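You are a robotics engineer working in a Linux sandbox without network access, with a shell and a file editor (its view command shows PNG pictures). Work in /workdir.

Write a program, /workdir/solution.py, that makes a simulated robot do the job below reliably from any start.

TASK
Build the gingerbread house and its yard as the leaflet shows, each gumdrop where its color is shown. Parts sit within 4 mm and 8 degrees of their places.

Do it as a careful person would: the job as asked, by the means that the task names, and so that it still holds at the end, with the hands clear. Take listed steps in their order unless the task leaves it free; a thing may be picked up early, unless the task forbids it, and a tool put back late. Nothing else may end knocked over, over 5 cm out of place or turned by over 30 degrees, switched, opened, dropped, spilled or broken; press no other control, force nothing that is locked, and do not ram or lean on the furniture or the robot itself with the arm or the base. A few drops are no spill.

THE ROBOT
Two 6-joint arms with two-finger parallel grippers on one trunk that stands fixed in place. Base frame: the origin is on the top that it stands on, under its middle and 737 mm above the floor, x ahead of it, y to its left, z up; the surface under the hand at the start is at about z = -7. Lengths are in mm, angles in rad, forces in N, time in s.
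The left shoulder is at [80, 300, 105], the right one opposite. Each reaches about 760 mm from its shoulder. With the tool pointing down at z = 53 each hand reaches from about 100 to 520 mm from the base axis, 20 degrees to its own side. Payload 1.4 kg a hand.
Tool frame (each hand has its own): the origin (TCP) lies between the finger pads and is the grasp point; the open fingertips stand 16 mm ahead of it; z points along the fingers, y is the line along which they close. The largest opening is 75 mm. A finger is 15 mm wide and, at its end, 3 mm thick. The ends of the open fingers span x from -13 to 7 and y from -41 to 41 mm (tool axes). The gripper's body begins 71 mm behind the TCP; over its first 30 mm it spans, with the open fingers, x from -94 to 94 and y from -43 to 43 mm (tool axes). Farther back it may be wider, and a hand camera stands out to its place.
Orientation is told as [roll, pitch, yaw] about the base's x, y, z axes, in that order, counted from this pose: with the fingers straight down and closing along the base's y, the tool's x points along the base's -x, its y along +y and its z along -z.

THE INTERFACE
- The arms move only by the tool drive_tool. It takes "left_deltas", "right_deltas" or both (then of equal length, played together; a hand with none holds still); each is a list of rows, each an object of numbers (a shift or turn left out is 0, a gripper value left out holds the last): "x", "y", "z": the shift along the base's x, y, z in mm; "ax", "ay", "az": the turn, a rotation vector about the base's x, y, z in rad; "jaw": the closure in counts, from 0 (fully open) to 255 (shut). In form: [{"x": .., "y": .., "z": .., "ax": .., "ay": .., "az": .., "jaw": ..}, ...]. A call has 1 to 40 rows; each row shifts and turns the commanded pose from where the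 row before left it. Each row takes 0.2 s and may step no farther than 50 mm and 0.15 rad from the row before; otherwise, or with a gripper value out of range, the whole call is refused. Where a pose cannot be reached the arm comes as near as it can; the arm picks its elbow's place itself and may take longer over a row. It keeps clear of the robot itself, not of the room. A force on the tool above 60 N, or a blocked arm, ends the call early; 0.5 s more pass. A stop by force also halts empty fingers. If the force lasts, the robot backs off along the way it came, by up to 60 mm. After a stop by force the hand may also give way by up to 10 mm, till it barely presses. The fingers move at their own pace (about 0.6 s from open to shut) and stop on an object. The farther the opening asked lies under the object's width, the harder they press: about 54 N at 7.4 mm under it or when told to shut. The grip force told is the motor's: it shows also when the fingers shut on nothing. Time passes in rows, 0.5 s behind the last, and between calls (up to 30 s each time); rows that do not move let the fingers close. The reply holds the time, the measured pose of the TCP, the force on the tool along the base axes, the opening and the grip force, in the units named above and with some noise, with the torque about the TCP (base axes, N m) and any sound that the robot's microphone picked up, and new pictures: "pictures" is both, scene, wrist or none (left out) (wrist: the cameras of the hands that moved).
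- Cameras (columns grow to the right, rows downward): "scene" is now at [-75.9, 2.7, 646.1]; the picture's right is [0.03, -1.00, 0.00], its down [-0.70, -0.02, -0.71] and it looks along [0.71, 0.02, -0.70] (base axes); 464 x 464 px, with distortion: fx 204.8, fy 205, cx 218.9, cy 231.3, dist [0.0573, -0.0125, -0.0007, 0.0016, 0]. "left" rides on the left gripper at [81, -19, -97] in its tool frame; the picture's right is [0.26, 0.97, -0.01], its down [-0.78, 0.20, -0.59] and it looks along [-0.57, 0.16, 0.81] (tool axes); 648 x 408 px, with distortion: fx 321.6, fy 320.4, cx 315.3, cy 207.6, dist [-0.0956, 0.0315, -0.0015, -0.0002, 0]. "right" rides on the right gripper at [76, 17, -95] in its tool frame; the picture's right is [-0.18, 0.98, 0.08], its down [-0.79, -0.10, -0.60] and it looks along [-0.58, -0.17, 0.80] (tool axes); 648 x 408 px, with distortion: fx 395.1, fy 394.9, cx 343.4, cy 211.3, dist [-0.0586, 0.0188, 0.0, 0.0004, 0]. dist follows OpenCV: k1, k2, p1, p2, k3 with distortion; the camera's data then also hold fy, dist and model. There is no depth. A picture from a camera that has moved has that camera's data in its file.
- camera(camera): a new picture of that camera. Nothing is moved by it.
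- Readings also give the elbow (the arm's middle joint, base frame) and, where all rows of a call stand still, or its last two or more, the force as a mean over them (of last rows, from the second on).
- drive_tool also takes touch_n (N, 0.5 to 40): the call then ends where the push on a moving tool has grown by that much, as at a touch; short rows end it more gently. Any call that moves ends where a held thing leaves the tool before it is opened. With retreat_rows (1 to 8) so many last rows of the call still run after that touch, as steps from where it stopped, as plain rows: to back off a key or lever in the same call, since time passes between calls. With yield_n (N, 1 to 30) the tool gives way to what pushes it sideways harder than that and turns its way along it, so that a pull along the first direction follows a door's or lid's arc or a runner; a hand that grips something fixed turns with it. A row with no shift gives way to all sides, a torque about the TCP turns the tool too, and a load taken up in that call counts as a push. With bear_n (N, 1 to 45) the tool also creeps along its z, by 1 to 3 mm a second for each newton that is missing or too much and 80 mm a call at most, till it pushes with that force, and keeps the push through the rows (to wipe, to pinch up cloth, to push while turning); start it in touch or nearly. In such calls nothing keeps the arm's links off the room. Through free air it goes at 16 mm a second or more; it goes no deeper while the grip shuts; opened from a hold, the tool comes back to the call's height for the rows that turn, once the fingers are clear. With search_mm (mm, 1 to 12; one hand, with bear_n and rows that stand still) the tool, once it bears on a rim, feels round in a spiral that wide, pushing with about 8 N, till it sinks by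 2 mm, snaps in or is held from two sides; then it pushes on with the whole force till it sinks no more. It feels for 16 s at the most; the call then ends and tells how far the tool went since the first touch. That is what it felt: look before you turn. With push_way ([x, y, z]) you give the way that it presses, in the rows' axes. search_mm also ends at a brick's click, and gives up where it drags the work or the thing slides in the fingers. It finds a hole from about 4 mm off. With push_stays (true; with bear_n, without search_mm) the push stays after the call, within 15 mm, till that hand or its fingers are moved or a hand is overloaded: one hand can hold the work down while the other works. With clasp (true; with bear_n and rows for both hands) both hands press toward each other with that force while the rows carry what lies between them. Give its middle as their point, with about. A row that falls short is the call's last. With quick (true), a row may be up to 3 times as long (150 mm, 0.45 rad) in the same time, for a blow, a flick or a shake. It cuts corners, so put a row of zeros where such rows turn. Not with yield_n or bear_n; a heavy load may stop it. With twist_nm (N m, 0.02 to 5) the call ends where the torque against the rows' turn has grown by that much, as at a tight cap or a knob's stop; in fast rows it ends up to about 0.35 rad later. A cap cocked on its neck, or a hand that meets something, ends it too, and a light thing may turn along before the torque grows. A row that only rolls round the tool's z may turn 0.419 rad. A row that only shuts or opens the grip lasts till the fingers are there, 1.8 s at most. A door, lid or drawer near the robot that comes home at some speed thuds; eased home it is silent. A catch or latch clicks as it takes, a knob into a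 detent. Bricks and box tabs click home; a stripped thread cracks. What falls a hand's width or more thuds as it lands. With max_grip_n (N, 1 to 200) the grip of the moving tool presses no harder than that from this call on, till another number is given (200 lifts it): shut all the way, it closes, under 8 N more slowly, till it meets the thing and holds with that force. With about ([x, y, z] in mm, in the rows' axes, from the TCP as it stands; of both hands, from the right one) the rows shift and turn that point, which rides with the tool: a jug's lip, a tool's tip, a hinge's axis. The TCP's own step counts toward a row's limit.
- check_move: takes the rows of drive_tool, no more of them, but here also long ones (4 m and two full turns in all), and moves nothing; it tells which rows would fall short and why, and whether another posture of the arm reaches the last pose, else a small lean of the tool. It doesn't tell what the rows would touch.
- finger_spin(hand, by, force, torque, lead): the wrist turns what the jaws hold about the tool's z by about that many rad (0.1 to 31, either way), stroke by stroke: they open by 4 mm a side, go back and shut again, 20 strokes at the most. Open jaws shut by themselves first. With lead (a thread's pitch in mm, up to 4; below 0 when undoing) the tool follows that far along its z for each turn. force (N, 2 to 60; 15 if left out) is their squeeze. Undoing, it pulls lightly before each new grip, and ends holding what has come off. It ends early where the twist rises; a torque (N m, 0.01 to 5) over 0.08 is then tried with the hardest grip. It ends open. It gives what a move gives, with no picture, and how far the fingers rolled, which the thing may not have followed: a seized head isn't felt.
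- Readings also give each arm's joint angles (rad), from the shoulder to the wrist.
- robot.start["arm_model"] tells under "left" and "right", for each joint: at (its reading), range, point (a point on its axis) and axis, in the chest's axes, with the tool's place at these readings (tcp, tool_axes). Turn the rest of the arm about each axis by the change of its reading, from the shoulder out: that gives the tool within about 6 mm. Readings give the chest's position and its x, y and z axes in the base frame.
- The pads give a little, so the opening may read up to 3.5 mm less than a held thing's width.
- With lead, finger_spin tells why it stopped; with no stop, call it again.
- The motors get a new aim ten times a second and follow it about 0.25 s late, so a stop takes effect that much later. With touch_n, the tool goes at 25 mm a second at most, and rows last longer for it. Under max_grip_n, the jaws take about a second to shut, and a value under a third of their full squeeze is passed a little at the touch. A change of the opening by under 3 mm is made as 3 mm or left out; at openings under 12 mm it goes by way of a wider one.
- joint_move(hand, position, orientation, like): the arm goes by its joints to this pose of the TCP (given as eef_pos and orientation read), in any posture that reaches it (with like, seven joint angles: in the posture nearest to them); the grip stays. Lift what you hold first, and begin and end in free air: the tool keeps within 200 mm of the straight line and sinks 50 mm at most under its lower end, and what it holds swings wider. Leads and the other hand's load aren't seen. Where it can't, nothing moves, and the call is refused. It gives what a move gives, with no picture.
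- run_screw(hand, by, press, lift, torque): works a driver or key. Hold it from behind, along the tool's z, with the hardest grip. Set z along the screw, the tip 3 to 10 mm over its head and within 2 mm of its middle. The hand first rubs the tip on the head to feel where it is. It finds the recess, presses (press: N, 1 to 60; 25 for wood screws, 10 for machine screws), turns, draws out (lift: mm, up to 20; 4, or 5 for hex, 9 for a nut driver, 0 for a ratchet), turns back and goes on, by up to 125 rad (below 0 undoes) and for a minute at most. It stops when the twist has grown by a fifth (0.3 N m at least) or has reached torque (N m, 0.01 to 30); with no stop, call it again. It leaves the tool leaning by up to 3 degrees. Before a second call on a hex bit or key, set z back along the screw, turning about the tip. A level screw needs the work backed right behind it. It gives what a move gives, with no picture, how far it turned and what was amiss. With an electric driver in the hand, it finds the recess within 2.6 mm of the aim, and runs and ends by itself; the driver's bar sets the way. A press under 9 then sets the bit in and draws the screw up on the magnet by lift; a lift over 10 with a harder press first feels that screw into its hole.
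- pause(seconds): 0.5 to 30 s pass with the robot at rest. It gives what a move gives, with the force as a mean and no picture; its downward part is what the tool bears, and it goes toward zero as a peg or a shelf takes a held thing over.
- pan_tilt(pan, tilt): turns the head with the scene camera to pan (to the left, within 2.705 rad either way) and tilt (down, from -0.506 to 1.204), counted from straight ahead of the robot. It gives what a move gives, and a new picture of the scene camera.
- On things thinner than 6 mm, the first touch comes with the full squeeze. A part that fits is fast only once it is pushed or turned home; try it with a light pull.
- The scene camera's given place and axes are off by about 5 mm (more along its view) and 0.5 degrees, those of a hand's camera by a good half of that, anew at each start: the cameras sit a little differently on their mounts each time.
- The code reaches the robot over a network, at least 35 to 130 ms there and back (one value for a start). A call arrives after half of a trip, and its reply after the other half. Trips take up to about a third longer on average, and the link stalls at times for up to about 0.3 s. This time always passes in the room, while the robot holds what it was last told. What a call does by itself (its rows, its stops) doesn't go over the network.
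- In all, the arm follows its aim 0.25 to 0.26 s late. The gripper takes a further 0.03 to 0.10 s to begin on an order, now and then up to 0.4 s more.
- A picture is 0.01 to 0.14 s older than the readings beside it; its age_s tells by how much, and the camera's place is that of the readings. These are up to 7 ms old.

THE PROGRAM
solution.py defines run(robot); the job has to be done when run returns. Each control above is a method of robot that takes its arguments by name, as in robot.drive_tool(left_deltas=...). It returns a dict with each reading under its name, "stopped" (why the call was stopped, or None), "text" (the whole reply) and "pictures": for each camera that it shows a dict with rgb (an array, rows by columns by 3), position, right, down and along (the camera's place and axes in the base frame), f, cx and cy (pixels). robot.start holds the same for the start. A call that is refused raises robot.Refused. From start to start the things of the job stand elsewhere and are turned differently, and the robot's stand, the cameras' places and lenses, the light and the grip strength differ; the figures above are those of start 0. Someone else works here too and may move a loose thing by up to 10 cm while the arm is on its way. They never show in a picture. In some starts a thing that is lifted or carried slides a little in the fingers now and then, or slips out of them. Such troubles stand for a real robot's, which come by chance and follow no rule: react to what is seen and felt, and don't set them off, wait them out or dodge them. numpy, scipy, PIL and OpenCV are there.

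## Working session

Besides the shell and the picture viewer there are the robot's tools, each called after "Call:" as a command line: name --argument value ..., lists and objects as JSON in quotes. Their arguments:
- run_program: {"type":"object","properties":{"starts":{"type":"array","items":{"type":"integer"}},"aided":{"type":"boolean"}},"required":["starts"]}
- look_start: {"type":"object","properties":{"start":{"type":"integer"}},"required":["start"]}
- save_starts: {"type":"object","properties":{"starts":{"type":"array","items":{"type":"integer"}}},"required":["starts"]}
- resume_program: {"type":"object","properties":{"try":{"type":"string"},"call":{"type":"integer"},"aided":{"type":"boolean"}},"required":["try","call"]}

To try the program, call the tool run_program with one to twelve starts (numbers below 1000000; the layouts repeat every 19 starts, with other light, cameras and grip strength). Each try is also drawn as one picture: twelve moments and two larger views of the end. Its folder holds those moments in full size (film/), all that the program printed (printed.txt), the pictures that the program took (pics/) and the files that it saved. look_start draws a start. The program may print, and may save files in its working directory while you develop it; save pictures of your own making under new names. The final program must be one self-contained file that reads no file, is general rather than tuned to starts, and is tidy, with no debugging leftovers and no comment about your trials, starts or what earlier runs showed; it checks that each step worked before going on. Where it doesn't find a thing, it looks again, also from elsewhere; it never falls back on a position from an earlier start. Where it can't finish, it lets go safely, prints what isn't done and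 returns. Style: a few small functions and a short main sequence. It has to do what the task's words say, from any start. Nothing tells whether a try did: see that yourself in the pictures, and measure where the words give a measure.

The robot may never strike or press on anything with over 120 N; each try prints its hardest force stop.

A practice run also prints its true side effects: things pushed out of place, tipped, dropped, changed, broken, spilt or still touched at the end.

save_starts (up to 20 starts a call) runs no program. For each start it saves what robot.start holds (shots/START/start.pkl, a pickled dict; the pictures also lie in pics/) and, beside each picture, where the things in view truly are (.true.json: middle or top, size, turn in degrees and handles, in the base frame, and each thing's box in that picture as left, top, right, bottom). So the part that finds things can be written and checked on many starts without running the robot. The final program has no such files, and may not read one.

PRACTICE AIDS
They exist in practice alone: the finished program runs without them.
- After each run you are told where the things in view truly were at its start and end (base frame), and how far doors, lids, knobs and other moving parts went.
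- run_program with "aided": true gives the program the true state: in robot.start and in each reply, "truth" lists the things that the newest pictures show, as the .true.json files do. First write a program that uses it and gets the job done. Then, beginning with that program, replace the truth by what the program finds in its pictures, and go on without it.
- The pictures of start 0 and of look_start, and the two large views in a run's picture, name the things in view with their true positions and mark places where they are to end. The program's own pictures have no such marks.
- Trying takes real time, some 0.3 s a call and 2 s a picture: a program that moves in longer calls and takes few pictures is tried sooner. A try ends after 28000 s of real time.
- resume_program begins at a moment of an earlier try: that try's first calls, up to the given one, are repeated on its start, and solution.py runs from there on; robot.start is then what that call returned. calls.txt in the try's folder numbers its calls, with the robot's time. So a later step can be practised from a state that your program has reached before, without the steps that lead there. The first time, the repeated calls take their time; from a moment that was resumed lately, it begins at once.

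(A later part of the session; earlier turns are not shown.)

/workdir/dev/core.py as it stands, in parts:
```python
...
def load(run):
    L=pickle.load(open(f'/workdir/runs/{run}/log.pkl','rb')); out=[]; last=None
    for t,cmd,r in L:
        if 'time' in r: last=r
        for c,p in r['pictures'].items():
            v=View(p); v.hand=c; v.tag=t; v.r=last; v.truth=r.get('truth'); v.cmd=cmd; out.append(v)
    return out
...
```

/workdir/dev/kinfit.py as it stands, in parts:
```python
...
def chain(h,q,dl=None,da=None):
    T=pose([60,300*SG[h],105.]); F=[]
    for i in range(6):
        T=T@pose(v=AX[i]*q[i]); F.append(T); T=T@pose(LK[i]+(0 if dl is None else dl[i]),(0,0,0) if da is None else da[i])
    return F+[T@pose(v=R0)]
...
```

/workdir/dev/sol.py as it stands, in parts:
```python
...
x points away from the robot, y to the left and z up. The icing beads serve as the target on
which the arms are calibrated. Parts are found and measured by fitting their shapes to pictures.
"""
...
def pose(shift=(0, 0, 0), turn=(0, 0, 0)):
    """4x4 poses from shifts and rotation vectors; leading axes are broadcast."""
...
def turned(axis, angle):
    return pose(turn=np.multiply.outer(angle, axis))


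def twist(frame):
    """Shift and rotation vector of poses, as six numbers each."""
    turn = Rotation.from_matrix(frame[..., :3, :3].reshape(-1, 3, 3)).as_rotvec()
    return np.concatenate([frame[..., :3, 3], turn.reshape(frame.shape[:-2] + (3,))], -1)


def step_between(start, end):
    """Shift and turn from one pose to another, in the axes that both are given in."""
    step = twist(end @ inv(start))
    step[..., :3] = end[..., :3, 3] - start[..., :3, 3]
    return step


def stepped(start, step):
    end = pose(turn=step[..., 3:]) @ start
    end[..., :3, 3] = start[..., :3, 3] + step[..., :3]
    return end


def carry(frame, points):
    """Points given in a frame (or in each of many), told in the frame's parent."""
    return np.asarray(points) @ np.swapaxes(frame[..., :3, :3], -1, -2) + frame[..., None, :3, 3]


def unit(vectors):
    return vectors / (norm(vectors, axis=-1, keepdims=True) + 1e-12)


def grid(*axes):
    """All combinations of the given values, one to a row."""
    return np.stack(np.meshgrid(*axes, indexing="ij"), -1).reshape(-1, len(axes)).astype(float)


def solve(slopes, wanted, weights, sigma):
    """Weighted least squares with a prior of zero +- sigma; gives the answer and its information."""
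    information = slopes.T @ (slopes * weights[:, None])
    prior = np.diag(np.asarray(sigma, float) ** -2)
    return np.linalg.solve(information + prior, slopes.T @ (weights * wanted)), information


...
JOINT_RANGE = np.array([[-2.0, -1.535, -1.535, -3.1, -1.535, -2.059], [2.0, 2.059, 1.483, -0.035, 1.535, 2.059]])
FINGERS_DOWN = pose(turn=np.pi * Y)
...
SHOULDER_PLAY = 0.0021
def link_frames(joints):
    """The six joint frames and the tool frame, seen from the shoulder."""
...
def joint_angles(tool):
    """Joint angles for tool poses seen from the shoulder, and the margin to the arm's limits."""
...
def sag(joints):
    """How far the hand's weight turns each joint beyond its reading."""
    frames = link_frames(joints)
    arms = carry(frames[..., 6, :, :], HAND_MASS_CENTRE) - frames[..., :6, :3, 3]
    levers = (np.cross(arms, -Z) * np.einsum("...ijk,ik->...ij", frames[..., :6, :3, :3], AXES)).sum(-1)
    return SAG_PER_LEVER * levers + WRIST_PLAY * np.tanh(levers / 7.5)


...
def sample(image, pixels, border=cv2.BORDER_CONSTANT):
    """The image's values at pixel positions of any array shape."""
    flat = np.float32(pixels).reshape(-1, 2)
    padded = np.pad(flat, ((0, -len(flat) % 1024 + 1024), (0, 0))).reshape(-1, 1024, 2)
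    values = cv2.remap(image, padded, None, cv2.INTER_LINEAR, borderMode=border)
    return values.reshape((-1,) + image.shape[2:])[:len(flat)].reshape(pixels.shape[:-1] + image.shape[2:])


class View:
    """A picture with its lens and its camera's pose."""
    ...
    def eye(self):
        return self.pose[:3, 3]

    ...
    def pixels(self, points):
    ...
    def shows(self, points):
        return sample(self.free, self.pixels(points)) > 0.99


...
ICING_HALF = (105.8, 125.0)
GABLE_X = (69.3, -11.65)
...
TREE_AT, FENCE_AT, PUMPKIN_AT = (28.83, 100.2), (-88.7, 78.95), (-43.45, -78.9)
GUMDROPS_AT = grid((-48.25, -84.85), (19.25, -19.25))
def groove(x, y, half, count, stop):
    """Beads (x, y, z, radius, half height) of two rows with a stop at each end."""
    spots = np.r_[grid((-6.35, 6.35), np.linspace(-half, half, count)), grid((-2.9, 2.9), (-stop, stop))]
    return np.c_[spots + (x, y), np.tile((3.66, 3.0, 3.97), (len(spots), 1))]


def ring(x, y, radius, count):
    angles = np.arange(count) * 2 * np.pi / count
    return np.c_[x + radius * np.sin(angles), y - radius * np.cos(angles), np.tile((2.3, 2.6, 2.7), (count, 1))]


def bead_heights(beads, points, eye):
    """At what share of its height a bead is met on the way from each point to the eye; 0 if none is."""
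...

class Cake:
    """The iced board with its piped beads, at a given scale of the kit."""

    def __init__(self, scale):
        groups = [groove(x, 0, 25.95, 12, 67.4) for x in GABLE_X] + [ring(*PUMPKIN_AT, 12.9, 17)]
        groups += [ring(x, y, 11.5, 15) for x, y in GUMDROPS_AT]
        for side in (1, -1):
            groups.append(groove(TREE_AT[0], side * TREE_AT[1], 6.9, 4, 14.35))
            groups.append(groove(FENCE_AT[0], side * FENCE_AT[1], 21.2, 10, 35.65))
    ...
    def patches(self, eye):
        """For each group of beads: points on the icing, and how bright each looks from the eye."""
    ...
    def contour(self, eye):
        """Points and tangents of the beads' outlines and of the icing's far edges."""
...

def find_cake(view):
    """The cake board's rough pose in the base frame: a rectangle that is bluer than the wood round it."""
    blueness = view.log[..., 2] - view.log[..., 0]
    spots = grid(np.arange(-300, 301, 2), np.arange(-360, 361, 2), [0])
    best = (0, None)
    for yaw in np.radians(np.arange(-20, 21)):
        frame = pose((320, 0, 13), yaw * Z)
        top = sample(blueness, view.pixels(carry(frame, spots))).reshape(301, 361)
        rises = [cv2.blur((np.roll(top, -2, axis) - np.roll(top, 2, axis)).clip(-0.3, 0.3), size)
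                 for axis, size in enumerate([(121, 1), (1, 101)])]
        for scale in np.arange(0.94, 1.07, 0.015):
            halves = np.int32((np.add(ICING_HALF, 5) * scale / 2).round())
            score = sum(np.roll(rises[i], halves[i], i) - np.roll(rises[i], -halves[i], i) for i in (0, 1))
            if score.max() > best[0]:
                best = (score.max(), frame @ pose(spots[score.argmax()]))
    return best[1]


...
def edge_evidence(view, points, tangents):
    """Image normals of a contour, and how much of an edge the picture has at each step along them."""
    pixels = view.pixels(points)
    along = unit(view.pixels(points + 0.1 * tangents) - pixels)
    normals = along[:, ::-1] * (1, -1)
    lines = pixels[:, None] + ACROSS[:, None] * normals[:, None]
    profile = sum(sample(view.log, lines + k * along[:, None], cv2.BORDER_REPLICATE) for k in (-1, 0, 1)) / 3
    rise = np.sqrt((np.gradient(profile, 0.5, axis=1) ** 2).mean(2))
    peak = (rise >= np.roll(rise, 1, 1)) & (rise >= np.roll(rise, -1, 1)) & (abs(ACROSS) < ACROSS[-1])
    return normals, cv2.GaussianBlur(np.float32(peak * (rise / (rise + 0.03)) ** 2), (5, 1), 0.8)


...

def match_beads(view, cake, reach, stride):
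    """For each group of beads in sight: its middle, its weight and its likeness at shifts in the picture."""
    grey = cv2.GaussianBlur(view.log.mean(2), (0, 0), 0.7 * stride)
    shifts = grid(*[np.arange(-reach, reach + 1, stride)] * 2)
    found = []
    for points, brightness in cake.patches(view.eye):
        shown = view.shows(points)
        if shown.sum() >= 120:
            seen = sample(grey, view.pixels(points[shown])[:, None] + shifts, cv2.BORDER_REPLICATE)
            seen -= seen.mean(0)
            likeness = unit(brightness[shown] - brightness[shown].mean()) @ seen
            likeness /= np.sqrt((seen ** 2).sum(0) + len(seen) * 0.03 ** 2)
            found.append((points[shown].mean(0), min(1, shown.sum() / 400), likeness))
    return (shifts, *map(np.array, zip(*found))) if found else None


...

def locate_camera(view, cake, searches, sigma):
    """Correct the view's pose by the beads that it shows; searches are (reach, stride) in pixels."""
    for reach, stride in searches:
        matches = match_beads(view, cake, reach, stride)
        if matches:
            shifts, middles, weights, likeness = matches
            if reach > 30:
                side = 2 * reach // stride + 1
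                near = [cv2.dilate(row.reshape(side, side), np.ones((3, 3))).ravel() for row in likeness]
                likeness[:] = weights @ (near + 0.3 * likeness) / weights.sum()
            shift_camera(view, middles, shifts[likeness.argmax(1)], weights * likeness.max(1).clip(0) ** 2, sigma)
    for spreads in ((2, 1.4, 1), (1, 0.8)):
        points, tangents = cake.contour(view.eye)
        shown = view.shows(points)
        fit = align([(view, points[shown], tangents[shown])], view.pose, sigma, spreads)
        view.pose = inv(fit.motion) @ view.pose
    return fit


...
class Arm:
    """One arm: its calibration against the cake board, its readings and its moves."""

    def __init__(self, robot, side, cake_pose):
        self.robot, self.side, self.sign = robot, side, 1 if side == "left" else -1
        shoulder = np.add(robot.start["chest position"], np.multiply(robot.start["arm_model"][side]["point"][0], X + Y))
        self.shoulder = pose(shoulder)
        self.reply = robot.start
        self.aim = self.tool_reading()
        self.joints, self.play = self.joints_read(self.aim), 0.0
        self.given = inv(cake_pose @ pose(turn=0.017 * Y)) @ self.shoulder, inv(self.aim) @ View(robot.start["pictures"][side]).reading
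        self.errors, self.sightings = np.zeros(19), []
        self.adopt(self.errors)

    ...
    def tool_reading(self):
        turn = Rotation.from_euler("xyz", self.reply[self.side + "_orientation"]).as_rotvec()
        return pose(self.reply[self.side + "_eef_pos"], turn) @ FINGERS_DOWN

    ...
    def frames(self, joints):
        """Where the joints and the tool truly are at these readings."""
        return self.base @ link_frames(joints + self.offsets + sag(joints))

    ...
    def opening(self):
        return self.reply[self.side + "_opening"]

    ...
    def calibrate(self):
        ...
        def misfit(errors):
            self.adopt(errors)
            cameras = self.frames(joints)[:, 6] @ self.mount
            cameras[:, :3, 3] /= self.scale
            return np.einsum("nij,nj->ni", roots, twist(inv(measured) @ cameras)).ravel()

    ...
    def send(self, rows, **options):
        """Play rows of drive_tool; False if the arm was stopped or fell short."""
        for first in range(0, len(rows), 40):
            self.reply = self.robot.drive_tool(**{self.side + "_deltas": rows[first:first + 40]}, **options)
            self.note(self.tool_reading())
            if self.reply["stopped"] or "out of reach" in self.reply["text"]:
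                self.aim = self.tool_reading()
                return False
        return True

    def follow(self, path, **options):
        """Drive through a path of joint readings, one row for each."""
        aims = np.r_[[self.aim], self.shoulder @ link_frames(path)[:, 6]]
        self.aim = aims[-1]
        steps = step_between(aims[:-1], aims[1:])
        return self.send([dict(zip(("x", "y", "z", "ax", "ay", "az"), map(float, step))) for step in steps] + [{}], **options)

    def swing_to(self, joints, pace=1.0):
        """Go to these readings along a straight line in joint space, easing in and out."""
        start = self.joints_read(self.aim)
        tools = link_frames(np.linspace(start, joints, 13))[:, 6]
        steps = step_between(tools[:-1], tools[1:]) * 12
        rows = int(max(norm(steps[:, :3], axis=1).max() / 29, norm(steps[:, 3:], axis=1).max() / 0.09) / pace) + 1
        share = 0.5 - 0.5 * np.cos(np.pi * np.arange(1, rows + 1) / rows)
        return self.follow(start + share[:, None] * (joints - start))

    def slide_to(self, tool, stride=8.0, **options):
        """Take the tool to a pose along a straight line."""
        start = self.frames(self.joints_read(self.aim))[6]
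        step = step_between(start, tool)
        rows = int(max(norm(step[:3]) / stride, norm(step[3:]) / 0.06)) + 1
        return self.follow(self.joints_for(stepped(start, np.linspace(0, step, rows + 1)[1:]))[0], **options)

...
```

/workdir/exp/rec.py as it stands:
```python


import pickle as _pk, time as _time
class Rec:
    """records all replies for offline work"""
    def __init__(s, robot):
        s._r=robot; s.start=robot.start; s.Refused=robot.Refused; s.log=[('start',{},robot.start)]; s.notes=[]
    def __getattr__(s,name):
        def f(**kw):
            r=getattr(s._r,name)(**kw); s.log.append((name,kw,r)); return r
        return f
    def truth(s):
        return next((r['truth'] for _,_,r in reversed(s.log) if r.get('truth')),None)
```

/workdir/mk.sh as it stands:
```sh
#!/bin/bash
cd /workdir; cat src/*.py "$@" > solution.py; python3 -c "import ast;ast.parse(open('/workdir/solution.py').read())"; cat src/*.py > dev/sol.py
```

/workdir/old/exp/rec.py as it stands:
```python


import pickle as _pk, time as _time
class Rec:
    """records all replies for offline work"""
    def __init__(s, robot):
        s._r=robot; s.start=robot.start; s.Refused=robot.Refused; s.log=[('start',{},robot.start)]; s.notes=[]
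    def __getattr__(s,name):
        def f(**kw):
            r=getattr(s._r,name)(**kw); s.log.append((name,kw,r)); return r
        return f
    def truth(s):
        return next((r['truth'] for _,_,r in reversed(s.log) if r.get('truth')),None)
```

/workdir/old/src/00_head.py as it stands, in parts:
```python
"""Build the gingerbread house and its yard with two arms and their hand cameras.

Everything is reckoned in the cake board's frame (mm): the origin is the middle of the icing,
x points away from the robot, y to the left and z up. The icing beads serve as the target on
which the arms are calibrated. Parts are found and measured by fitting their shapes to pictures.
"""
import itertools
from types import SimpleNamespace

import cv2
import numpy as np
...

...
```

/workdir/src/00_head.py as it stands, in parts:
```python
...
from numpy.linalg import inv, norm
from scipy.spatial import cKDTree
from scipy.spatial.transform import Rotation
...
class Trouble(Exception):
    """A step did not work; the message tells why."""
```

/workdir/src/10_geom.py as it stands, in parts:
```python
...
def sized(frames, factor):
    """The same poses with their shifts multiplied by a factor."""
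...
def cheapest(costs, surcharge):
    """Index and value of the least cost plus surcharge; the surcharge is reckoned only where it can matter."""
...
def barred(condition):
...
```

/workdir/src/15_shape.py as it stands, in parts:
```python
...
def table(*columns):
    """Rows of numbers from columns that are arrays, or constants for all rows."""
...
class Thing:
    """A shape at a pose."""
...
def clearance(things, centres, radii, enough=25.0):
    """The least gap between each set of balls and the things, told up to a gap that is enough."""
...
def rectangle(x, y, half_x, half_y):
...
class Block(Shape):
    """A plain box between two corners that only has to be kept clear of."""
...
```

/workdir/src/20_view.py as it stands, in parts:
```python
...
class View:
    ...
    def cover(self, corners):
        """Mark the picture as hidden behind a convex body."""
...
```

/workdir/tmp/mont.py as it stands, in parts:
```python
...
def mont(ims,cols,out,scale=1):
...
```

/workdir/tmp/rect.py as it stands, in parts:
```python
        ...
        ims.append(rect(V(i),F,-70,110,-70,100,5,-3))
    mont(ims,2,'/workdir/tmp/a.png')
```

```bash
cd /workdir && python3 - <<'E'
p='/workdir/src/30_cake.py'; s=open(p).read()
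a=s.index('class Cake:'); b=s.index('def find_cake')
s=s[:a]+'''BEADS = ([groove(x, 0, 25.95, 12, 67.4) for x in GABLE_X] + [ring(*PUMPKIN_AT, 12.9, 17)]
         + [ring(x, y, 11.5, 15) for x, y in GUMDROPS_AT]
         + [groove(TREE_AT[0], side * TREE_AT[1], 6.9, 4, 14.35) for side in (1, -1)]
         + [groove(FENCE_AT[0], side * FENCE_AT[1], 21.2, 10, 35.65) for side in (1, -1)])


def bead_patches(eye):
    """For each group of beads: points on the icing, and how bright each looks from the eye."""
    for beads in BEADS:
        low, high = beads.min(0) - 12, beads.max(0) + 12
        points = grid(np.arange(low[0], high[0], 2), np.arange(low[1], high[1], 2), [0])
        gaps = norm(points[:, None, :2] - beads[:, :2], axis=2)
        points, gaps = points[gaps.min(1) < 12], gaps[gaps.min(1) < 12]
        shade = 1 - 0.7 * np.tanh(0.5 * np.exp(-gaps ** 2 / 50).sum(1))
        heights = bead_heights(beads, points, eye)
        yield points, np.where(heights > 0, 0.25 + 0.7 * heights ** 2, shade)


def cake_contour(eye):
    """Points and tangents of the beads' outlines and of the icing's far edges."""
    found = []
    angles = np.arange(10)[:, None] * np.pi / 5
    for beads in BEADS:
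        radii = beads[:, None, [3, 3, 4]]
        way = unit((eye - beads[:, None, :3]) / radii)
        across = unit(np.cross(way, (0.3, 0.1, 0)))
        rim = across * np.cos(angles) + np.cross(way, across) * np.sin(angles)
        edge = np.concatenate([beads[:, None, :3] + rim * radii, np.cross(way, rim) * radii], 2).reshape(-1, 6)
        found.append(edge[(edge[:, 2] > 0.7) & (bead_heights(beads, edge[:, :3], eye) == 0)])
    corners = np.pad(rectangle(0, 0, *ICING_HALF), ((0, 0), (0, 1)))
    for start, end in zip(corners, np.roll(corners, -1, 0)):
        if np.cross(end - start, eye - start)[2] > 0:
            found.append(table(np.linspace(start, end, 62)[1:-1], end - start))
    found = np.vstack(found)
    return found[:, :3], unit(found[:, 3:])


'''+s[b:]
s=s.replace("sample(blueness, view.pixels(carry(frame, spots)))","sample(blueness, view.pixels(spots, frame))")
open(p,'w').write(s)
p='/workdir/src/40_fit.py'; s=open(p).read()
s=s.replace(", cv2.BORDER_REPLICATE","").replace("match_beads(view, cake, ","match_beads(view, things, ").replace("cake.patches(","bead_patches(").replace("cake.contour(","cake_contour(").replace("view.shows(points)","view.shows(points, things)").replace("locate_camera(view, cake,","locate_camera(view, things,")
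open(p,'w').write(s)
E
cat > src/50_arm.py <<'E'
# ---------------------------------------------------------------- an arm

# Cross-sections of a finger in the tool's frame: z, the two ends in x, and the thickness.
FINGER = np.array([(16, 5, -8, 2.8), (0, 6, -23, 4.8), (-22, 7, -44, 11.5), (-36, 7.5, -62, 16.5),
                   (-48, 8, -92, 21), (-62, 8, -94, 23)])
PALM = grid((4, -94), (-42, 42), (-63, -100))
PARKED = np.array([0.15, -0.3, -0.05, -0.3, 0, 0])


def finger_balls():
    """Balls (x, y, z, radius) that fill a finger whose pad lies at y = 0."""
    balls, z = [], 14.4
    while z > -62:
        rear, front, thickness = (np.interp(-z, -FINGER[:, 0], column) for column in FINGER.T[1:])
        radius = thickness / 2
        count = int((rear - front - thickness) / (radius + 2)) + 2
        balls += [(x, radius, z, radius) for x in np.linspace(rear - radius, front + radius, count)]
        z -= radius + 2.5
    return np.array(balls)


FINGER_BALLS = finger_balls()
LINK_BALLS = {1: grid([0], [0], np.arange(0, 265, 44), [42]),
              2: np.linspace((20, 0, 60, 44), (245, 0, 60, 44), 6),
              3: grid([0], [0], (-37, -74), [48]),
              6: np.r_[grid((-14, -34, -56, -76), (-26, -9, 9, 26), [-80], [21]), grid([-44], [0], (-112, -140), [34])]}


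class Arm:
    """One arm: its calibration against the cake board, its readings and its moves."""

    def __init__(self, robot, side, cake_pose):
        self.robot, self.side, self.reply = robot, side, robot.start
        self.parked = PARKED * (1 if side == "left" else (-1, 1, 1, 1, 1, 1))
        self.shoulder = pose(robot.start["chest position"] + robot.start["arm_model"][side]["point"][0] * (X + Y))
        self.aim = self.tool_reading()
        self.joints, self.play = self.joints_read(self.aim), 0.0
        self.given_mount = inv(self.aim) @ View(robot.start["pictures"][side]).reading
        self.given_base = inv(cake_pose @ turned(Y, 0.017))
        self.sightings = []
        self.adopt(np.zeros(7), np.zeros(18))

    def adopt(self, shared, own):
        """Take over the errors that both arms share (cake pose, scale) and its own (base, camera, joints)."""
        self.shared, self.own, self.per_mm, self.offsets = shared, own, 1 / (1 + shared[6]), own[12:]
        self.base = pose(shared[:3], shared[3:6]) @ self.given_base @ pose(own[:3], own[3:6]) @ self.shoulder
        self.mount = sized(self.given_mount @ pose(own[6:9], own[9:12]), self.per_mm)

    def tool_reading(self):
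        turn = Rotation.from_euler("xyz", self.reply[self.side + "_orientation"]).as_rotvec()
        return pose(self.reply[self.side + "_eef_pos"], turn) @ FINGERS_DOWN

    def joints_read(self, reading):
        return joint_angles(inv(self.shoulder) @ reading)[0]

    def frames(self, joints):
        """Where the joints and the tool truly are at these readings."""
        return sized(self.base @ link_frames(joints + self.offsets + sag(joints)), self.per_mm)

    def reach(self, tools):
        """About which readings put the tool at these poses, and the margin to the arm's limits there."""
        joints, margin = joint_angles(inv(self.base) @ sized(tools, 1 / self.per_mm))
        joints = joints - self.offsets
        limits = np.minimum(joints - JOINT_RANGE[0], JOINT_RANGE[1] - joints).min(-1)
        return joints, np.minimum(np.minimum(margin + 0.1, limits), joints[..., 2] + 1.1)

    def joints_for(self, tools):
        joints = self.reach(tools)[0]
        return joints - sag(joints)

    def balls(self, joints, opening):
        """Centres and radii of balls that fill the arm."""
        frames, finger = self.frames(joints), FINGER_BALLS + (0, opening / 2, 0, 0)
        camera = np.linspace((*(self.mount[:3, 3] - 14 * self.mount[:3, 2]) / self.per_mm, 25), (0, 0, -115, 10), 4)
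        groups = {**LINK_BALLS, 6: np.r_[LINK_BALLS[6], camera, finger, finger * (1, -1, 1, 1)]}
        centres = [carry(frames[..., link, :, :], balls[:, :3] * self.per_mm) for link, balls in groups.items()]
        return np.concatenate(centres, -2), np.vstack(list(groups.values()))[:, 3] * self.per_mm

    def hulls(self):
        """Corners of convex bodies that make up the hand and the forearm as they stand now."""
        frames = self.frames(self.true_joints)
        for side in (1, -1):
            sections = [grid(ends, side * (self.opening / 2 + np.array([0, thick])), [z]) for z, *ends, thick in FINGER]
            yield from (carry(frames[6], np.r_[pair] * self.per_mm) for pair in zip(sections, sections[1:]))
        yield carry(frames[6], PALM * self.per_mm)
        for link, balls in LINK_BALLS.items():
            yield from (carry(frames[link], ball[:3] + ball[3] * unit(grid(*[(-1, 0, 1)] * 3))) for ball in balls if ball[3] > 30)

    @property
    def true_joints(self):
        return self.joints - self.play * np.eye(6)[0]

    @property
    def tool(self):
        return self.frames(self.true_joints)[6]

    @property
    def opening(self):
        return self.reply[self.side + "_opening"]

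    def note(self, reading):
        joints = self.joints_read(reading)
        self.play = np.clip(self.play + joints[0] - self.joints[0], -SHOULDER_PLAY, SHOULDER_PLAY)
        self.joints = joints

    def add_sighting(self, view, information):
        doubt = inv(information / 2 + 1e-6 * np.eye(6)) + np.diag([0.3] * 3 + [0.001] * 3) ** 2
        self.sightings.append((view.joints, view.pose, np.linalg.cholesky(inv(doubt)).T))

    def misfits(self):
        """By how many standard deviations the calibration misses each measured camera pose."""
        if not self.sightings:
            return np.zeros(0)
        joints, measured, roots = map(np.array, zip(*self.sightings))
        return np.einsum("nij,nj->ni", roots, twist(inv(measured) @ self.frames(joints)[:, 6] @ self.mount)).ravel()

    def picture(self):
        view = View(self.robot.camera(camera=self.side)["pictures"][self.side])
        self.note(view.reading @ inv(self.given_mount))
        view.arm, view.joints, view.pose = self, self.true_joints, self.tool @ self.mount
        return view

    def send(self, rows, **options):
        """Play rows of drive_tool; False if the arm was stopped or fell short."""
        for first in range(0, len(rows), 40):
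            self.reply = self.robot.drive_tool(**{self.side + "_deltas": rows[first:first + 40]}, **options)
            self.note(self.tool_reading())
            if self.reply["stopped"] or "out of reach" in self.reply["text"] or "short by" in self.reply["text"]:
                self.aim = self.tool_reading()
                return False
        return True

    def follow(self, path):
        """Drive through a path of joint readings, one row for each."""
        aims = np.r_[[self.aim], self.shoulder @ link_frames(path)[:, 6]]
        self.aim = aims[-1]
        steps = step_between(aims[:-1], aims[1:])
        return self.send([dict(zip(("x", "y", "z", "ax", "ay", "az"), map(float, step))) for step in steps] + [{}])

    def trim(self, share):
        """Make up in later moves for a share of what the arm now lies off its aim."""
        self.aim = stepped(self.aim, share * step_between(self.aim, self.shoulder @ link_frames(self.true_joints)[6]))

    def swing_to(self, joints, pace=1.0):
        """Go to these readings along a straight line in joint space, easing in and out."""
        start = self.joints_read(self.aim)
        tools = link_frames(np.linspace(start, joints, 13))[:, 6]
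        steps = step_between(tools[:-1], tools[1:]) * 12
        rows = int(max(norm(steps[:, :3], axis=1).max() / 29, norm(steps[:, 3:], axis=1).max() / 0.09) / pace) + 2
        share = 0.5 - 0.5 * np.cos(np.pi * np.arange(1, rows + 1) / rows)
        return self.follow(start + share[:, None] * (joints - start))

    def slide_to(self, tool, stride=8.0):
        """Take the tool to a pose along a straight line."""
        start = self.frames(self.joints_read(self.aim))[6]
        step = step_between(start, tool)
        rows = int(max(norm(step[:3]) / stride, norm(step[3:]) / 0.06)) + 1
        return self.follow(self.joints_for(stepped(start, np.linspace(0, step, rows + 1)[1:])))

    def set_jaws(self, opening, force=20):
        return self.send([{"jaw": float(np.clip(255 * (1 - opening / 75), 0, 255))}], max_grip_n=force)


SHARED_SIGMA = np.r_[[15] * 3, 0.01, 0.01, 0.05, 0.04]
OWN_SIGMA = np.r_[[2] * 3, [0.005] * 3, [3] * 3, [0.005] * 3, 0.015, 0.015, 0.02, [0.04] * 3]


def calibrate(arms):
    """Fit the cake's pose, the kit's scale and both arms' errors to the camera poses measured so far."""
    def misfit(errors):
        for arm, own in zip(arms, errors[7:].reshape(2, -1)):
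            arm.adopt(errors[:7], own)
        return np.concatenate([arm.misfits() for arm in arms])

    errors, sigma = np.r_[arms[0].shared, arms[0].own, arms[1].own], np.r_[SHARED_SIGMA, OWN_SIGMA, OWN_SIGMA]
    for _ in range(2):
        now = misfit(errors)
        slopes = np.transpose([misfit(errors + step) - now for step in np.diag(sigma * 1e-3)]) / (sigma * 1e-3)
        wanted, weights = slopes @ errors - now, np.ones(len(now))
        for _ in range(6):
            errors = solve(slopes, wanted, weights, sigma)[0]
            weights = (1 / (1 + ((slopes @ errors - wanted).reshape(-1, 6) ** 2).mean(1) / 3)).repeat(6)
    return np.sqrt((misfit(errors).reshape(-1, 6) ** 2).mean(1))


E
./mk.sh; cat > dev/off.py <<'E'
import sys,pickle,time
sys.path[:0]=['/workdir/dev','/workdir/tmp']
import sol
from sol import *
from mont import mont
np.set_printoptions(precision=2,suppress=True,linewidth=200)
def offarms(start):
    st=pickle.load(open(f'/workdir/shots/{start}/start.pkl','rb')) if isinstance(start,int) else start
    r=SimpleNamespace(start=st); cp=find_cake(View(st['pictures']['scene']))
    return [Arm(r,s,cp) for s in ('left','right')]
E
cat > dev/t3.py <<'E'
from off import *
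S,A=pickle.load(open('/workdir/runs/009_start22/shots.pkl','rb'))
arms=offarms(22)
for s in S[:15]:
    a=arms[s['side']=='right']; a.robot.camera=lambda camera:{'pictures':{camera:s['picture']}}; a.reply=dict(a.reply); a.reply[a.side+'_opening']=0
    t=time.time(); v=a.picture(); [v.cover(h) for h in a.hulls()]; p0=v.pose
    f=locate_camera(v,[],((60,3),(16,2),(5,1))[len(a.sightings)>3:],[6]*3+[.06]*3); t1=time.time()
    a.add_sighting(v,f.information); r=calibrate(arms); print(round(f.quality,2),f.count,step_between(p0,v.pose)[:3],1/a.per_mm,round(t1-t,2),round(time.time()-t1,2))
for sg in (.5,2,10):
    OWN_SIGMA[:3]=sg; r=calibrate(arms); print(sg,r,(r**2).sum()*6,1/a.per_mm)
    for a in arms: print(a.own*np.r_[1,1,1,100,100,100,1,1,1,[100]*9],inv(pose(a.shared[:3],a.shared[3:6])@a.given_base)[:3,3])
E
cd dev; OMP_NUM_THREADS=1 python3 t3.py
```

```text
0.48 1330 [-15.41 -14.03  -5.09] 0.9974301783390185 0.26 0.06
0.5 1267 [2.35 2.25 2.39] 1.0089018434036343 0.24 0.06
0.6 1370 [-2.4   1.11 -0.62] 1.01745338610226 0.22 0.06
0.54 988 [0.03 1.79 0.34] 1.0187527428372367 0.18 0.07
0.51 1207 [-0.25  0.91 -0.21] 1.0193168452693553 0.09 0.06
0.57 1316 [-0.17 -0.55  0.13] 1.0194252401522463 0.1 0.07
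0.48 1156 [ 2.58 -0.61  1.12] 1.0167688559413532 0.09 0.07
0.63 1389 [19.05 -0.08 -3.85] 1.0191521527572749 0.23 0.12
0.59 1287 [ 1.96  0.83 -1.89] 1.0200175957532132 0.22 0.12
0.66 1304 [ 2.69 -2.77 -0.06] 1.022011648529339 0.21 0.13
0.65 1295 [ 0.92 -1.05 -0.4 ] 1.0221031271292713 0.22 0.12
0.67 1299 [-0.39 -0.34 -0.28] 1.0224005206683966 0.1 0.12
0.69 1314 [-0.82 -0.41 -0.  ] 1.0240034019657196 0.09 0.12
0.62 1226 [-0.18  0.28  0.51] 1.0242270232148498 0.1 0.13
0.64 1190 [-0.72 -0.69 -0.57] 1.024718495950093 0.1 0.12
0.5 [0.26 0.21 0.54 0.17 0.37 0.3  0.55 0.14 0.5  0.18 0.29 0.17 0.27 0.15 0.45] 9.958267876422877 1.0239472830144145
[-0.16  0.14 -0.02 -0.08  0.01  0.14 -0.14  1.17 -2.42 -0.11  0.11 -0.03 -3.75  0.4   0.21 -6.16 -1.49  6.02] [ 297.4  -116.37    8.67]
[ 0.16 -0.12  0.02  0.13 -0.04 -0.02  0.85 -1.18  2.77  0.03 -0.01 -0.02 -3.85  0.35  1.29  2.92 -2.2  -1.55] [ 297.4  -116.37    8.67]
2 [0.27 0.17 0.49 0.18 0.32 0.29 0.53 0.13 0.47 0.2  0.27 0.18 0.26 0.15 0.45] 9.038362759122311 1.0247185217455252
[-2.09  1.03 -0.04  0.01 -0.    0.07 -0.12  1.1  -2.25 -0.09  0.08 -0.06 -3.21  0.37  0.15 -6.21 -1.49  6.28] [ 297.96 -114.87    8.67]
[ 2.11 -0.74  0.12  0.06 -0.04  0.03  0.8  -1.18  2.64  0.03  0.01 -0.   -3.04  0.4   1.28  2.9  -2.19 -1.69] [ 297.96 -114.87    8.67]
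10 [0.3  0.2  0.4  0.19 0.29 0.29 0.54 0.13 0.46 0.19 0.26 0.19 0.26 0.15 0.45] 8.676378355949488 1.0253976531760236
[-10.65   2.94   0.93   0.06   0.05   0.02  -0.17   0.88  -1.98  -0.06   0.07  -0.06  -0.56   0.36   0.09  -6.31  -1.45   6.29] [ 300.73 -107.28    9.36]
[ 9.91  0.84  0.69  0.03 -0.08  0.03  0.82 -1.1   2.34  0.02 -0.   -0.01 -0.44  0.41  1.32  2.88 -2.17 -1.67] [ 300.73 -107.28    9.36]
```

```bash
cd /workdir && python3 - <<'E'
import pickle,numpy as np
for s in (0,8,21,22,36):
    st=pickle.load(open(f'shots/{s}/start.pkl','rb')); print(s,[st['arm_model'][k]['point'][:2] for k in ('left','right')],st['chest position'])
E
cd dev; cat >> t3.py <<'E'
OWN_SIGMA[:3]=1; OWN_SIGMA[13:15]=.05; r=calibrate(arms); r=calibrate(arms); print(r,(r**2).sum()*6,1/a.per_mm)
for a in arms: print(a.own*np.r_[1,1,1,100,100,100,1,1,1,[100]*9],inv(pose(a.shared[:3],a.shared[3:6])@a.given_base)[:3,3])
E
OMP_NUM_THREADS=1 python3 t3.py | tail -3
```

```text
0 [[[60.0, 300.0, -40.9], [80.0, 299.8, 0.0]], [[60.0, -300.0, -40.9], [80.0, -299.9, 0.0]]] [0.1, -0.0, 104.9]
8 [[[60.0, 300.0, -40.9], [80.0, 299.8, 0.0]], [[60.0, -300.0, -40.9], [80.0, -299.8, 0.0]]] [0.0, 0.0, 104.9]
21 [[[60.0, 300.0, -40.9], [80.0, 299.8, 0.0]], [[60.0, -300.0, -40.9], [80.0, -299.8, 0.0]]] [0.0, -0.1, 105.0]
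22 [[[60.0, 300.0, -40.9], [80.0, 299.8, 0.0]], [[60.0, -300.0, -40.9], [80.0, -299.9, 0.0]]] [0.3, -0.1, 104.9]
36 [[[60.0, 300.0, -40.9], [80.0, 299.8, 0.0]], [[60.0, -300.0, -40.9], [80.0, -299.8, 0.0]]] [-0.1, -0.0, 105.1]
[0.26 0.19 0.53 0.16 0.35 0.3  0.52 0.12 0.47 0.17 0.3  0.17 0.27 0.15 0.45] 9.45904029211621 1.0239974203770938
[-0.6   0.44 -0.04 -0.08 -0.    0.11 -0.11  1.14 -2.33 -0.11  0.09 -0.04 -3.65  0.48  0.21 -6.22 -1.49  6.13] [ 297.44 -116.05    8.36]
[ 0.61 -0.37  0.06  0.13 -0.04 -0.    0.83 -1.16  2.73  0.03  0.   -0.01 -3.63  0.39  1.39  2.81 -2.19 -1.6 ] [ 297.44 -116.05    8.36]
```

```bash
cd /workdir && python3 - <<'E'
p='/workdir/src/50_arm.py'; s=open(p).read()
s=s.replace("OWN_SIGMA = np.r_[[2] * 3, [0.005] * 3, [3] * 3, [0.005] * 3, 0.015, 0.015, 0.02, [0.04] * 3]","OWN_SIGMA = np.r_[10, 6, 4, [0.005] * 3, [3] * 3, [0.005] * 3, 0.015, 0.01, 0.015, [0.04] * 3]")
a=s.index("    def swing_to("); b=s.index("    def slide_to(")
s=s[:a]+'''    def swing_through(self, stops, pace=1.0):
        """Go through these readings along straight lines in joint space, easing in and out of each."""
        path = [self.joints_read(self.aim)]
        for stop in stops:
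            tools = link_frames(np.linspace(path[-1], stop, 13))[:, 6]
            steps = step_between(tools[:-1], tools[1:]) * 12
            rows = int(max(norm(steps[:, :3], axis=1).max() / 29, norm(steps[:, 3:], axis=1).max() / 0.09) / pace) + 2
            path.extend(path[-1] + np.outer(0.5 - 0.5 * np.cos(np.pi * np.arange(1, rows + 1) / rows), stop - path[-1]))
        return self.follow(np.array(path[1:]))

'''+s[b:]
s=s.replace("self.sightings = []","self.sightings, self.held, self.grip = [], None, np.eye(4)")
open(p,'w').write(s)
p='/workdir/src/15_shape.py'; s=open(p).read()
s+='''class Balls(Block):
    """A cluster of balls that has to be kept clear of."""

    def __init__(self, centres, radii):
        super().__init__((centres - radii[:, None]).min(0), (centres + radii[:, None]).max(0))
        self.centres, self.radii = centres, radii

    def distance(self, points):
        return (cdist(points.reshape(-1, 3), self.centres) - self.radii).min(1).reshape(points.shape[:-1])


'''
open(p,'w').write(s)
p='/workdir/src/00_head.py'; s=open(p).read()
s=s.replace("from scipy.spatial import cKDTree","from scipy.spatial.distance import cdist")
open(p,'w').write(s)
E
cat > src/60_bench.py <<'E'
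# ---------------------------------------------------------------- moving about and looking

WOOD_Z, TABLE_Z = -8.0, -20.0
HAND_TURNS = grid(np.arange(-1.5, 0.4, 0.15), np.arange(-1.05, 1.1, 0.175), np.arange(-1.8, 1.9, 0.3))
HAND_TURNS = turned(Y, HAND_TURNS[:, 0]) @ turned(X, HAND_TURNS[:, 1]) @ turned(Z, HAND_TURNS[:, 2]) @ FINGERS_DOWN


class Bench:
    """The two arms and all that is known to stand round them."""

    def __init__(self, robot):
        cake_pose = find_cake(View(robot.start["pictures"]["scene"]))
        self.arms = [Arm(robot, side, cake_pose) for side in ("left", "right")]
        self.parts = []
        self.room = [Thing(Block(low, high), inv(cake_pose)) for low, high in ROOM]
        self.fixtures = [Thing(Block(low, high)) for low, high in FIXTURES]
        self.unexplored = [Thing(Block((-150, 125, -20), (200, 480, 100))), Thing(Block((-200, -520, -20), (220, 0, 35)))]
        self.leaflet = Thing(Block((0, -250, -20), (150, 310, 330)), pose((200, 0, TABLE_Z), 0.6 * Y))

    def other(self, arm):
        return self.arms[arm is self.arms[0]]

    def body(self, arm, joints, opening=None):
        """Balls that fill the arm and what it holds."""
        centres, radii = arm.balls(joints, arm.opening if opening is None else opening)
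        if arm.held:
            load = carry(arm.frames(joints)[..., 6, :, :] @ arm.grip, arm.held.shape.skin[:150, :3])
            return np.concatenate([centres, load], -2), np.pad(radii, (0, load.shape[-2]), constant_values=2)
        return centres, radii

    def obstacles(self, arm):
        """All that this arm has to keep clear of."""
        other = self.other(arm)
        loose = [part for part in self.parts if part is not arm.held and part is not other.held]
        return (self.room + self.fixtures + self.unexplored + loose
                + [self.leaflet, Thing(Balls(*self.body(other, other.joints)))])

    def gaps(self, arm, joints, opening=None):
        """How near the arm comes to anything, itself included, at each of these readings."""
        centres, radii = self.body(arm, joints, opening)
        to_itself = norm(centres[..., 15:39, None, :] - centres[..., None, :7, :], axis=-1) - radii[15:39, None] - radii[:7]
        return np.minimum(clearance(self.obstacles(arm), centres[..., 3:, :], radii[3:]), to_itself.min((-1, -2)))

    def route(self, arm, goal):
        """The stops of a short way to these readings that keeps clear of everything."""
        start, rng = arm.joints_read(arm.aim), np.random.default_rng(0)
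        shares = grid(*[(0, 0.15, 0.35, 0.65, 1)] * 2)[:, :, None]
        shares = np.r_[shares, rng.uniform(0, 1, (150, 2, 1))]
        ends = np.array([start, goal])
        stops = ends + shares * ((0, -0.2, -0.25, -0.3, 0, 0) - ends) * (0, 1, 1, 1, 0.5, 0)
        stops[25:] += rng.normal(0, 0.15, stops[25:].shape)
        stops = stops.clip(*JOINT_RANGE + [[0.02], [-0.02]])
        for index in np.argsort(shares.sum((1, 2)) + (np.arange(len(shares)) >= 25) * 2, kind="stable"):
            way = np.r_[[start], stops[index][shares[index, :, 0] > 0], [goal]]
            path = np.vstack([np.linspace(a, b, int(abs(b - a).max() / 0.03) + 3) for a, b in zip(way, way[1:])])
            gaps, spots = self.gaps(arm, path), arm.frames(path)[:, 6, :3, 3]
            needed = (gaps[[0, -1]] - 2 + 0.1 * cdist(spots, spots[[0, -1]])).min(1).clip(max=16)
            if (gaps >= needed).all():
                return way[1:]
        raise Trouble(f"the {arm.side} arm has no free way")

    def travel(self, arm, goal):
        for _ in range(2):
            if arm.swing_through(self.route(arm, goal), 0.6 if arm.held else 1):
                return arm.trim(0.3)
        raise Trouble(f"the {arm.side} arm was stopped on its way")

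    def picture(self, arm):
        view = arm.picture()
        for corners in itertools.chain(*(each.hulls() for each in self.arms)):
            view.cover(corners)
        return view

    def look(self, arm, point, way, distance):
        """Take a picture of a point, as nearly as can be along this way and from this far."""
        turns = turned(Z, np.arctan2(*(point - arm.base[:3, 3] * arm.per_mm)[1::-1])) @ np.tile(HAND_TURNS, (3, 1, 1))
        farther = np.repeat([1, 1.25, 1.6], len(HAND_TURNS))
        cameras = turns @ arm.mount
        ways = cameras[:, :3, :3] @ unit(np.array([0, -0.2, 1]))
        joints, margin = arm.reach(pose(point - ways * distance * farther[:, None] - cameras[:, :3, 3]) @ turns)
        costs = (np.arccos((ways @ unit(np.array(way, float))).clip(-1, 1)) + np.log(farther)
                 + 0.03 * abs(joints - arm.joints).sum(1) + barred(margin < 0.06))
        best = cheapest(costs, lambda chosen: barred(self.gaps(arm, joints[chosen]) < 20))[0]
        if best is None:
            return None
        self.travel(arm, joints[best])
        return self.picture(arm)


E
cat > src/35_kit.py <<'E'
ROOM = [((-200, -60, -20), (0, 60, 800)), ((-300, 590, -20), (900, 700, 900)), ((640, -900, -20), (800, 700, 900)),
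        ((20, 255, -20), (110, 345, 145)), ((20, -345, -20), (110, -255, 145)),
        ((20, 195, -20), (100, 405, 20)), ((20, -405, -20), (100, -195, 20))]
FIXTURES = [((-600, -900, -200), (600, 900, -20)), ((-125, -424, -50), (193, 424, -8)), ((-110.7, -130, -50), (110.7, 130, 0))]


E
cat > exp/common.py <<'E'
SHOTS=[]
_pic=Arm.picture
def _p(arm):
    v=_pic(arm); r=arm.robot.log[-1][2]; o=BENCH.other(arm)
    SHOTS.append(dict(tag=TAG[0],side=arm.side,picture=r['pictures'][arm.side],pose=v.pose,opening=arm.opening,truth=r.get('truth'),joints=v.joints,ojoints=o.true_joints,oopen=o.opening))
    return v
Arm.picture=_p
TAG=['cake']
def startup(robot):
    global BENCH
    B=BENCH=Bench(robot)
    for a in B.arms:
        a.swing_through([a.joints+[0,-.35,.1,-.15,0,0],a.parked]); a.set_jaws(0)
    for a in B.arms:
        ahead=unit(-a.base[:3,3]*(X+Y)); side=np.cross(Z,ahead); Q=[]
        for i,(p,sd,r,d) in enumerate(((-.2,0,0,310),(-.5,0,.3,290),(-.45,-.45,1.4,270),(-.5,.45,-1.4,270),(-.3,.3,-.7,190),(-.1,0,0,190),(-.4,-.2,.9,190),(-.5,-.1,-1.7,190),(-.5,.1,1.7,190))):
            ds=np.arange(d,500,10.); T=turned(Z,np.arctan2(*ahead[1::-1]))@turned(Y,p)@turned(X,sd)@turned(Z,r)@FINGERS_DOWN; C=T@a.mount
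            pt=np.array([-10,0,0]) if i<4 else np.array([-45,0,0])+side*40*(-1)**i
            q,m=a.reach(pose(pt-ds[:,None]*(C[:3,:3]@unit(np.array([0,-.2,1])))-C[:3,3])@T)
            ok=(m>.03)&(B.gaps(a,q)>24)
            if not ok.any(): print('skip',i); continue
            B.travel(a,q[ok.argmax()]); v=B.picture(a)
            f=locate_camera(v,[],((60,3),(16,2),(5,1))[len(a.sightings)>3:],[6]*3+[.06]*3); Q.append(f.quality)
            if f.quality>.4: a.add_sighting(v,f.information); res=calibrate(B.arms)
        print(a.side,np.array(Q),1/a.per_mm); B.travel(a,a.parked)
    print(res)
    return B
def run(robot):
    robot=Rec(robot); B=None
    try:
        B=startup(robot); main(robot,B,*B.arms)
    finally:
        _pk.dump((SHOTS,robot.start,[(a.shared,a.own,a.sightings) for a in BENCH.arms]),open('shots.pkl','wb'))
E
cat > exp/e3.py <<'E'
def main(robot,B,L,R):
    TAG[0]='survey'
    for a,views in ((L,[((-60,240),(.8,0,-1)),((90,220),(.7,-.3,-1)),((60,240),(0,0,-1)),((90,360),(.6,.3,-1)),((-50,370),(.7,0,-1)),((-20,320),(-.3,0,-1)),((30,300),(.4,-.7,-1))]),
                    (R,[((-90,-230),(0,0,-1)),((-140,-60),(0,.3,-1)),((170,-60),(.3,.3,-1)),((120,-240),(.4,0,-1)),((120,-410),(.3,-.2,-1)),((-100,-420),(0,-.3,-1)),((20,-380),(.2,.5,-1)),((-60,-250),(-.3,.6,-1)),((100,-200),(.2,.7,-1))])):
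        for p,w in views:
            t=_time.time(); v=B.look(a,np.r_[p,0],w,310)
            if v is None: print('none',p)
        if a is R:
            TAG[0]='leaflet'; B.look(a,np.array([260,-60,50]),(1,.2,-.7),300)
        B.travel(a,a.parked)
    print(_time.process_time())
E
./mk.sh exp/rec.py exp/common.py exp/e3.py
```

```text
(no output)
```

Call:
run_program --starts '[22]' --aided true

```text
start 22: the program ran to its end; ended at 163 s after 69 calls; force stops 0; side effects: none; picture: runs/012_start22/film.png
truly, at the start (base frame, mm): gingerbread gable middle [369.0, 129.0, 59.0], turned 74.0 degrees; gingerbread wall middle [257.0, 138.0, 36.0], turned 85.0 degrees; gingerbread fence middle [407.0, 273.0, 20.0], turned 86.0 degrees; gingerbread tree middle [250.0, 285.0, 39.0], turned 99.0 degrees; gingerbread roof middle [219.0, -345.0, 22.0], turned 84.0 degrees; gingerbread gable middle [464.0, 121.0, 59.0], turned 85.0 degrees; gingerbread wall middle [326.0, 132.0, 36.0], turned 85.0 degrees; gingerbread fence middle [451.0, 272.0, 20.0], turned 97.0 degrees; gingerbread tree middle [314.0, 253.0, 39.0], turned 97.0 degrees; gingerbread roof middle [297.0, -351.0, 22.0], turned 86.0 degrees; chocolate ridge middle [383.0, -327.0, 17.0], turned 74.0 degrees; wafer chimney middle [161.0, -491.0, 25.0], turned 3.0 degrees; red gumdrop middle [158.0, -461.0, 13.0], turned -49.0 degrees; purple gumdrop middle [420.0, -482.0, 13.0], turned -32.0 degrees; pastry work board middle [336.0, -107.0, 4.0], turned -95.0 degrees; iced cake board middle [301.0, -104.0, 12.0], turned -95.0 degrees
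truly, at the end (base frame, mm): gingerbread gable middle [369.0, 129.0, 59.0], turned 74.0 degrees; gingerbread wall middle [257.0, 138.0, 36.0], turned 85.0 degrees; gingerbread fence middle [407.0, 273.0, 20.0], turned 86.0 degrees; gingerbread tree middle [250.0, 285.0, 39.0], turned 99.0 degrees; gingerbread roof middle [219.0, -345.0, 22.0], turned 84.0 degrees; gingerbread gable middle [464.0, 121.0, 59.0], turned 85.0 degrees; gingerbread wall middle [326.0, 132.0, 36.0], turned 85.0 degrees; gingerbread fence middle [451.0, 272.0, 20.0], turned 97.0 degrees; gingerbread tree middle [314.0, 253.0, 39.0], turned 97.0 degrees; gingerbread roof middle [297.0, -351.0, 22.0], turned 86.0 degrees; chocolate ridge middle [383.0, -327.0, 17.0], turned 74.0 degrees; yellow gumdrop middle [317.0, -520.0, 13.0], turned 33.0 degrees; purple gumdrop middle [420.0, -482.0, 13.0], turned -32.0 degrees; marzipan pumpkin middle [249.0, -458.0, 17.0], turned -71.0 degrees; iced cake board middle [301.0, -104.0, 12.0], turned -95.0 degrees; pastry work board middle [336.0, -107.0, 4.0], turned -95.0 degrees
left [0.48684314 0.50834508 0.60965676 0.53960325 0.52539728 0.52816648
 0.56275163 0.4736569  0.5905565 ] 1.0301407189135805
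skip 1
skip 7
right [0.64693865 0.65581933 0.66206542 0.64321307 0.63233942 0.59577633
 0.6172694 ] 1.0306865792811066
[0.4363478  0.51901952 0.28236456 0.3044032  0.29853049 0.38483263
 0.33663676 0.55363482 0.52981095 0.14486946 0.33803657 0.67035942
 0.2415084  0.25859984 0.27419568 0.40177962]
none (-90, -230)
none (-140, -60)
none (-60, -250)
5.928549709
```

```bash
cd /workdir && cat >> dev/off.py <<'E'
def load(run):
    S,st,cal=pickle.load(open(f'/workdir/runs/{run}/shots.pkl','rb'))[:3]
    B=Bench(SimpleNamespace(start=st))
    for a,(sh,own,sg) in zip(B.arms,cal):
        a.adopt(sh,own); a.sightings=sg; a.reply=dict(a.reply)
    def V(i):
        s=S[i]; a=B.arms[s['side']=='right']; o=B.other(a)
        a.robot.camera=lambda camera:{'pictures':{camera:s['picture']}}
        a.reply[a.side+'_opening']=s['opening']; o.reply[o.side+'_opening']=s['oopen']; o.joints=s['ojoints']; o.play=a.play=0
        a.note=lambda r:None; a.joints=s['joints']
        return B.picture(a)
    return B,S,V
def tagged(S,tag,side=None): return [i for i,s in enumerate(S) if s['tag']==tag and side in (None,s['side'])]
E
echo 'np.set_printoptions(precision=2,suppress=True,linewidth=170)' >> exp/rec.py
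cat > dev/t4.py <<'E'
from off import *
B,S,V=load('012_start22')
mont([V(i).rgb[::-1,::-1] for i in tagged(S,'survey')+tagged(S,'leaflet')],4,'/workdir/tmp/a.png',.7)
L,R=B.arms
for a in B.arms: a.joints=a.parked
point=np.array([-90,-230,0.]);arm=R;distance=310
turns = turned(Z, np.arctan2(*(point - arm.base[:3, 3] * arm.per_mm)[1::-1])) @ np.tile(HAND_TURNS, (3, 1, 1))
farther = np.repeat([1, 1.25, 1.6], len(HAND_TURNS))
cameras = turns @ arm.mount
ways = cameras[:, :3, :3] @ unit(np.array([0, -0.2, 1]))
joints, margin = arm.reach(pose(point - ways * distance * farther[:, None] - cameras[:, :3, 3]) @ turns)
ok=margin>.06; print(ok.sum()); g=B.gaps(R,joints[ok]); print(np.sort(g)[::-1][:30]); print(joints[ok][g.argmax()])
c,r=B.body(R,joints[ok][g.argmax()]); print([clearance([t],c[3:],r[3:]).round() for t in B.obstacles(R)])
E
cd dev; OMP_NUM_THREADS=1 python3 t4.py
```

```text
0
[]Traceback (most recent call last):
  File "/workdir/dev/t4.py", line 12, in <module>
    ok=margin>.06; print(ok.sum()); g=B.gaps(R,joints[ok]); print(np.sort(g)[::-1][:30]); print(joints[ok][g.argmax()])
                                                                                                           ~~~~~~~~^^
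ValueError: attempt to get argmax of an empty sequence
```

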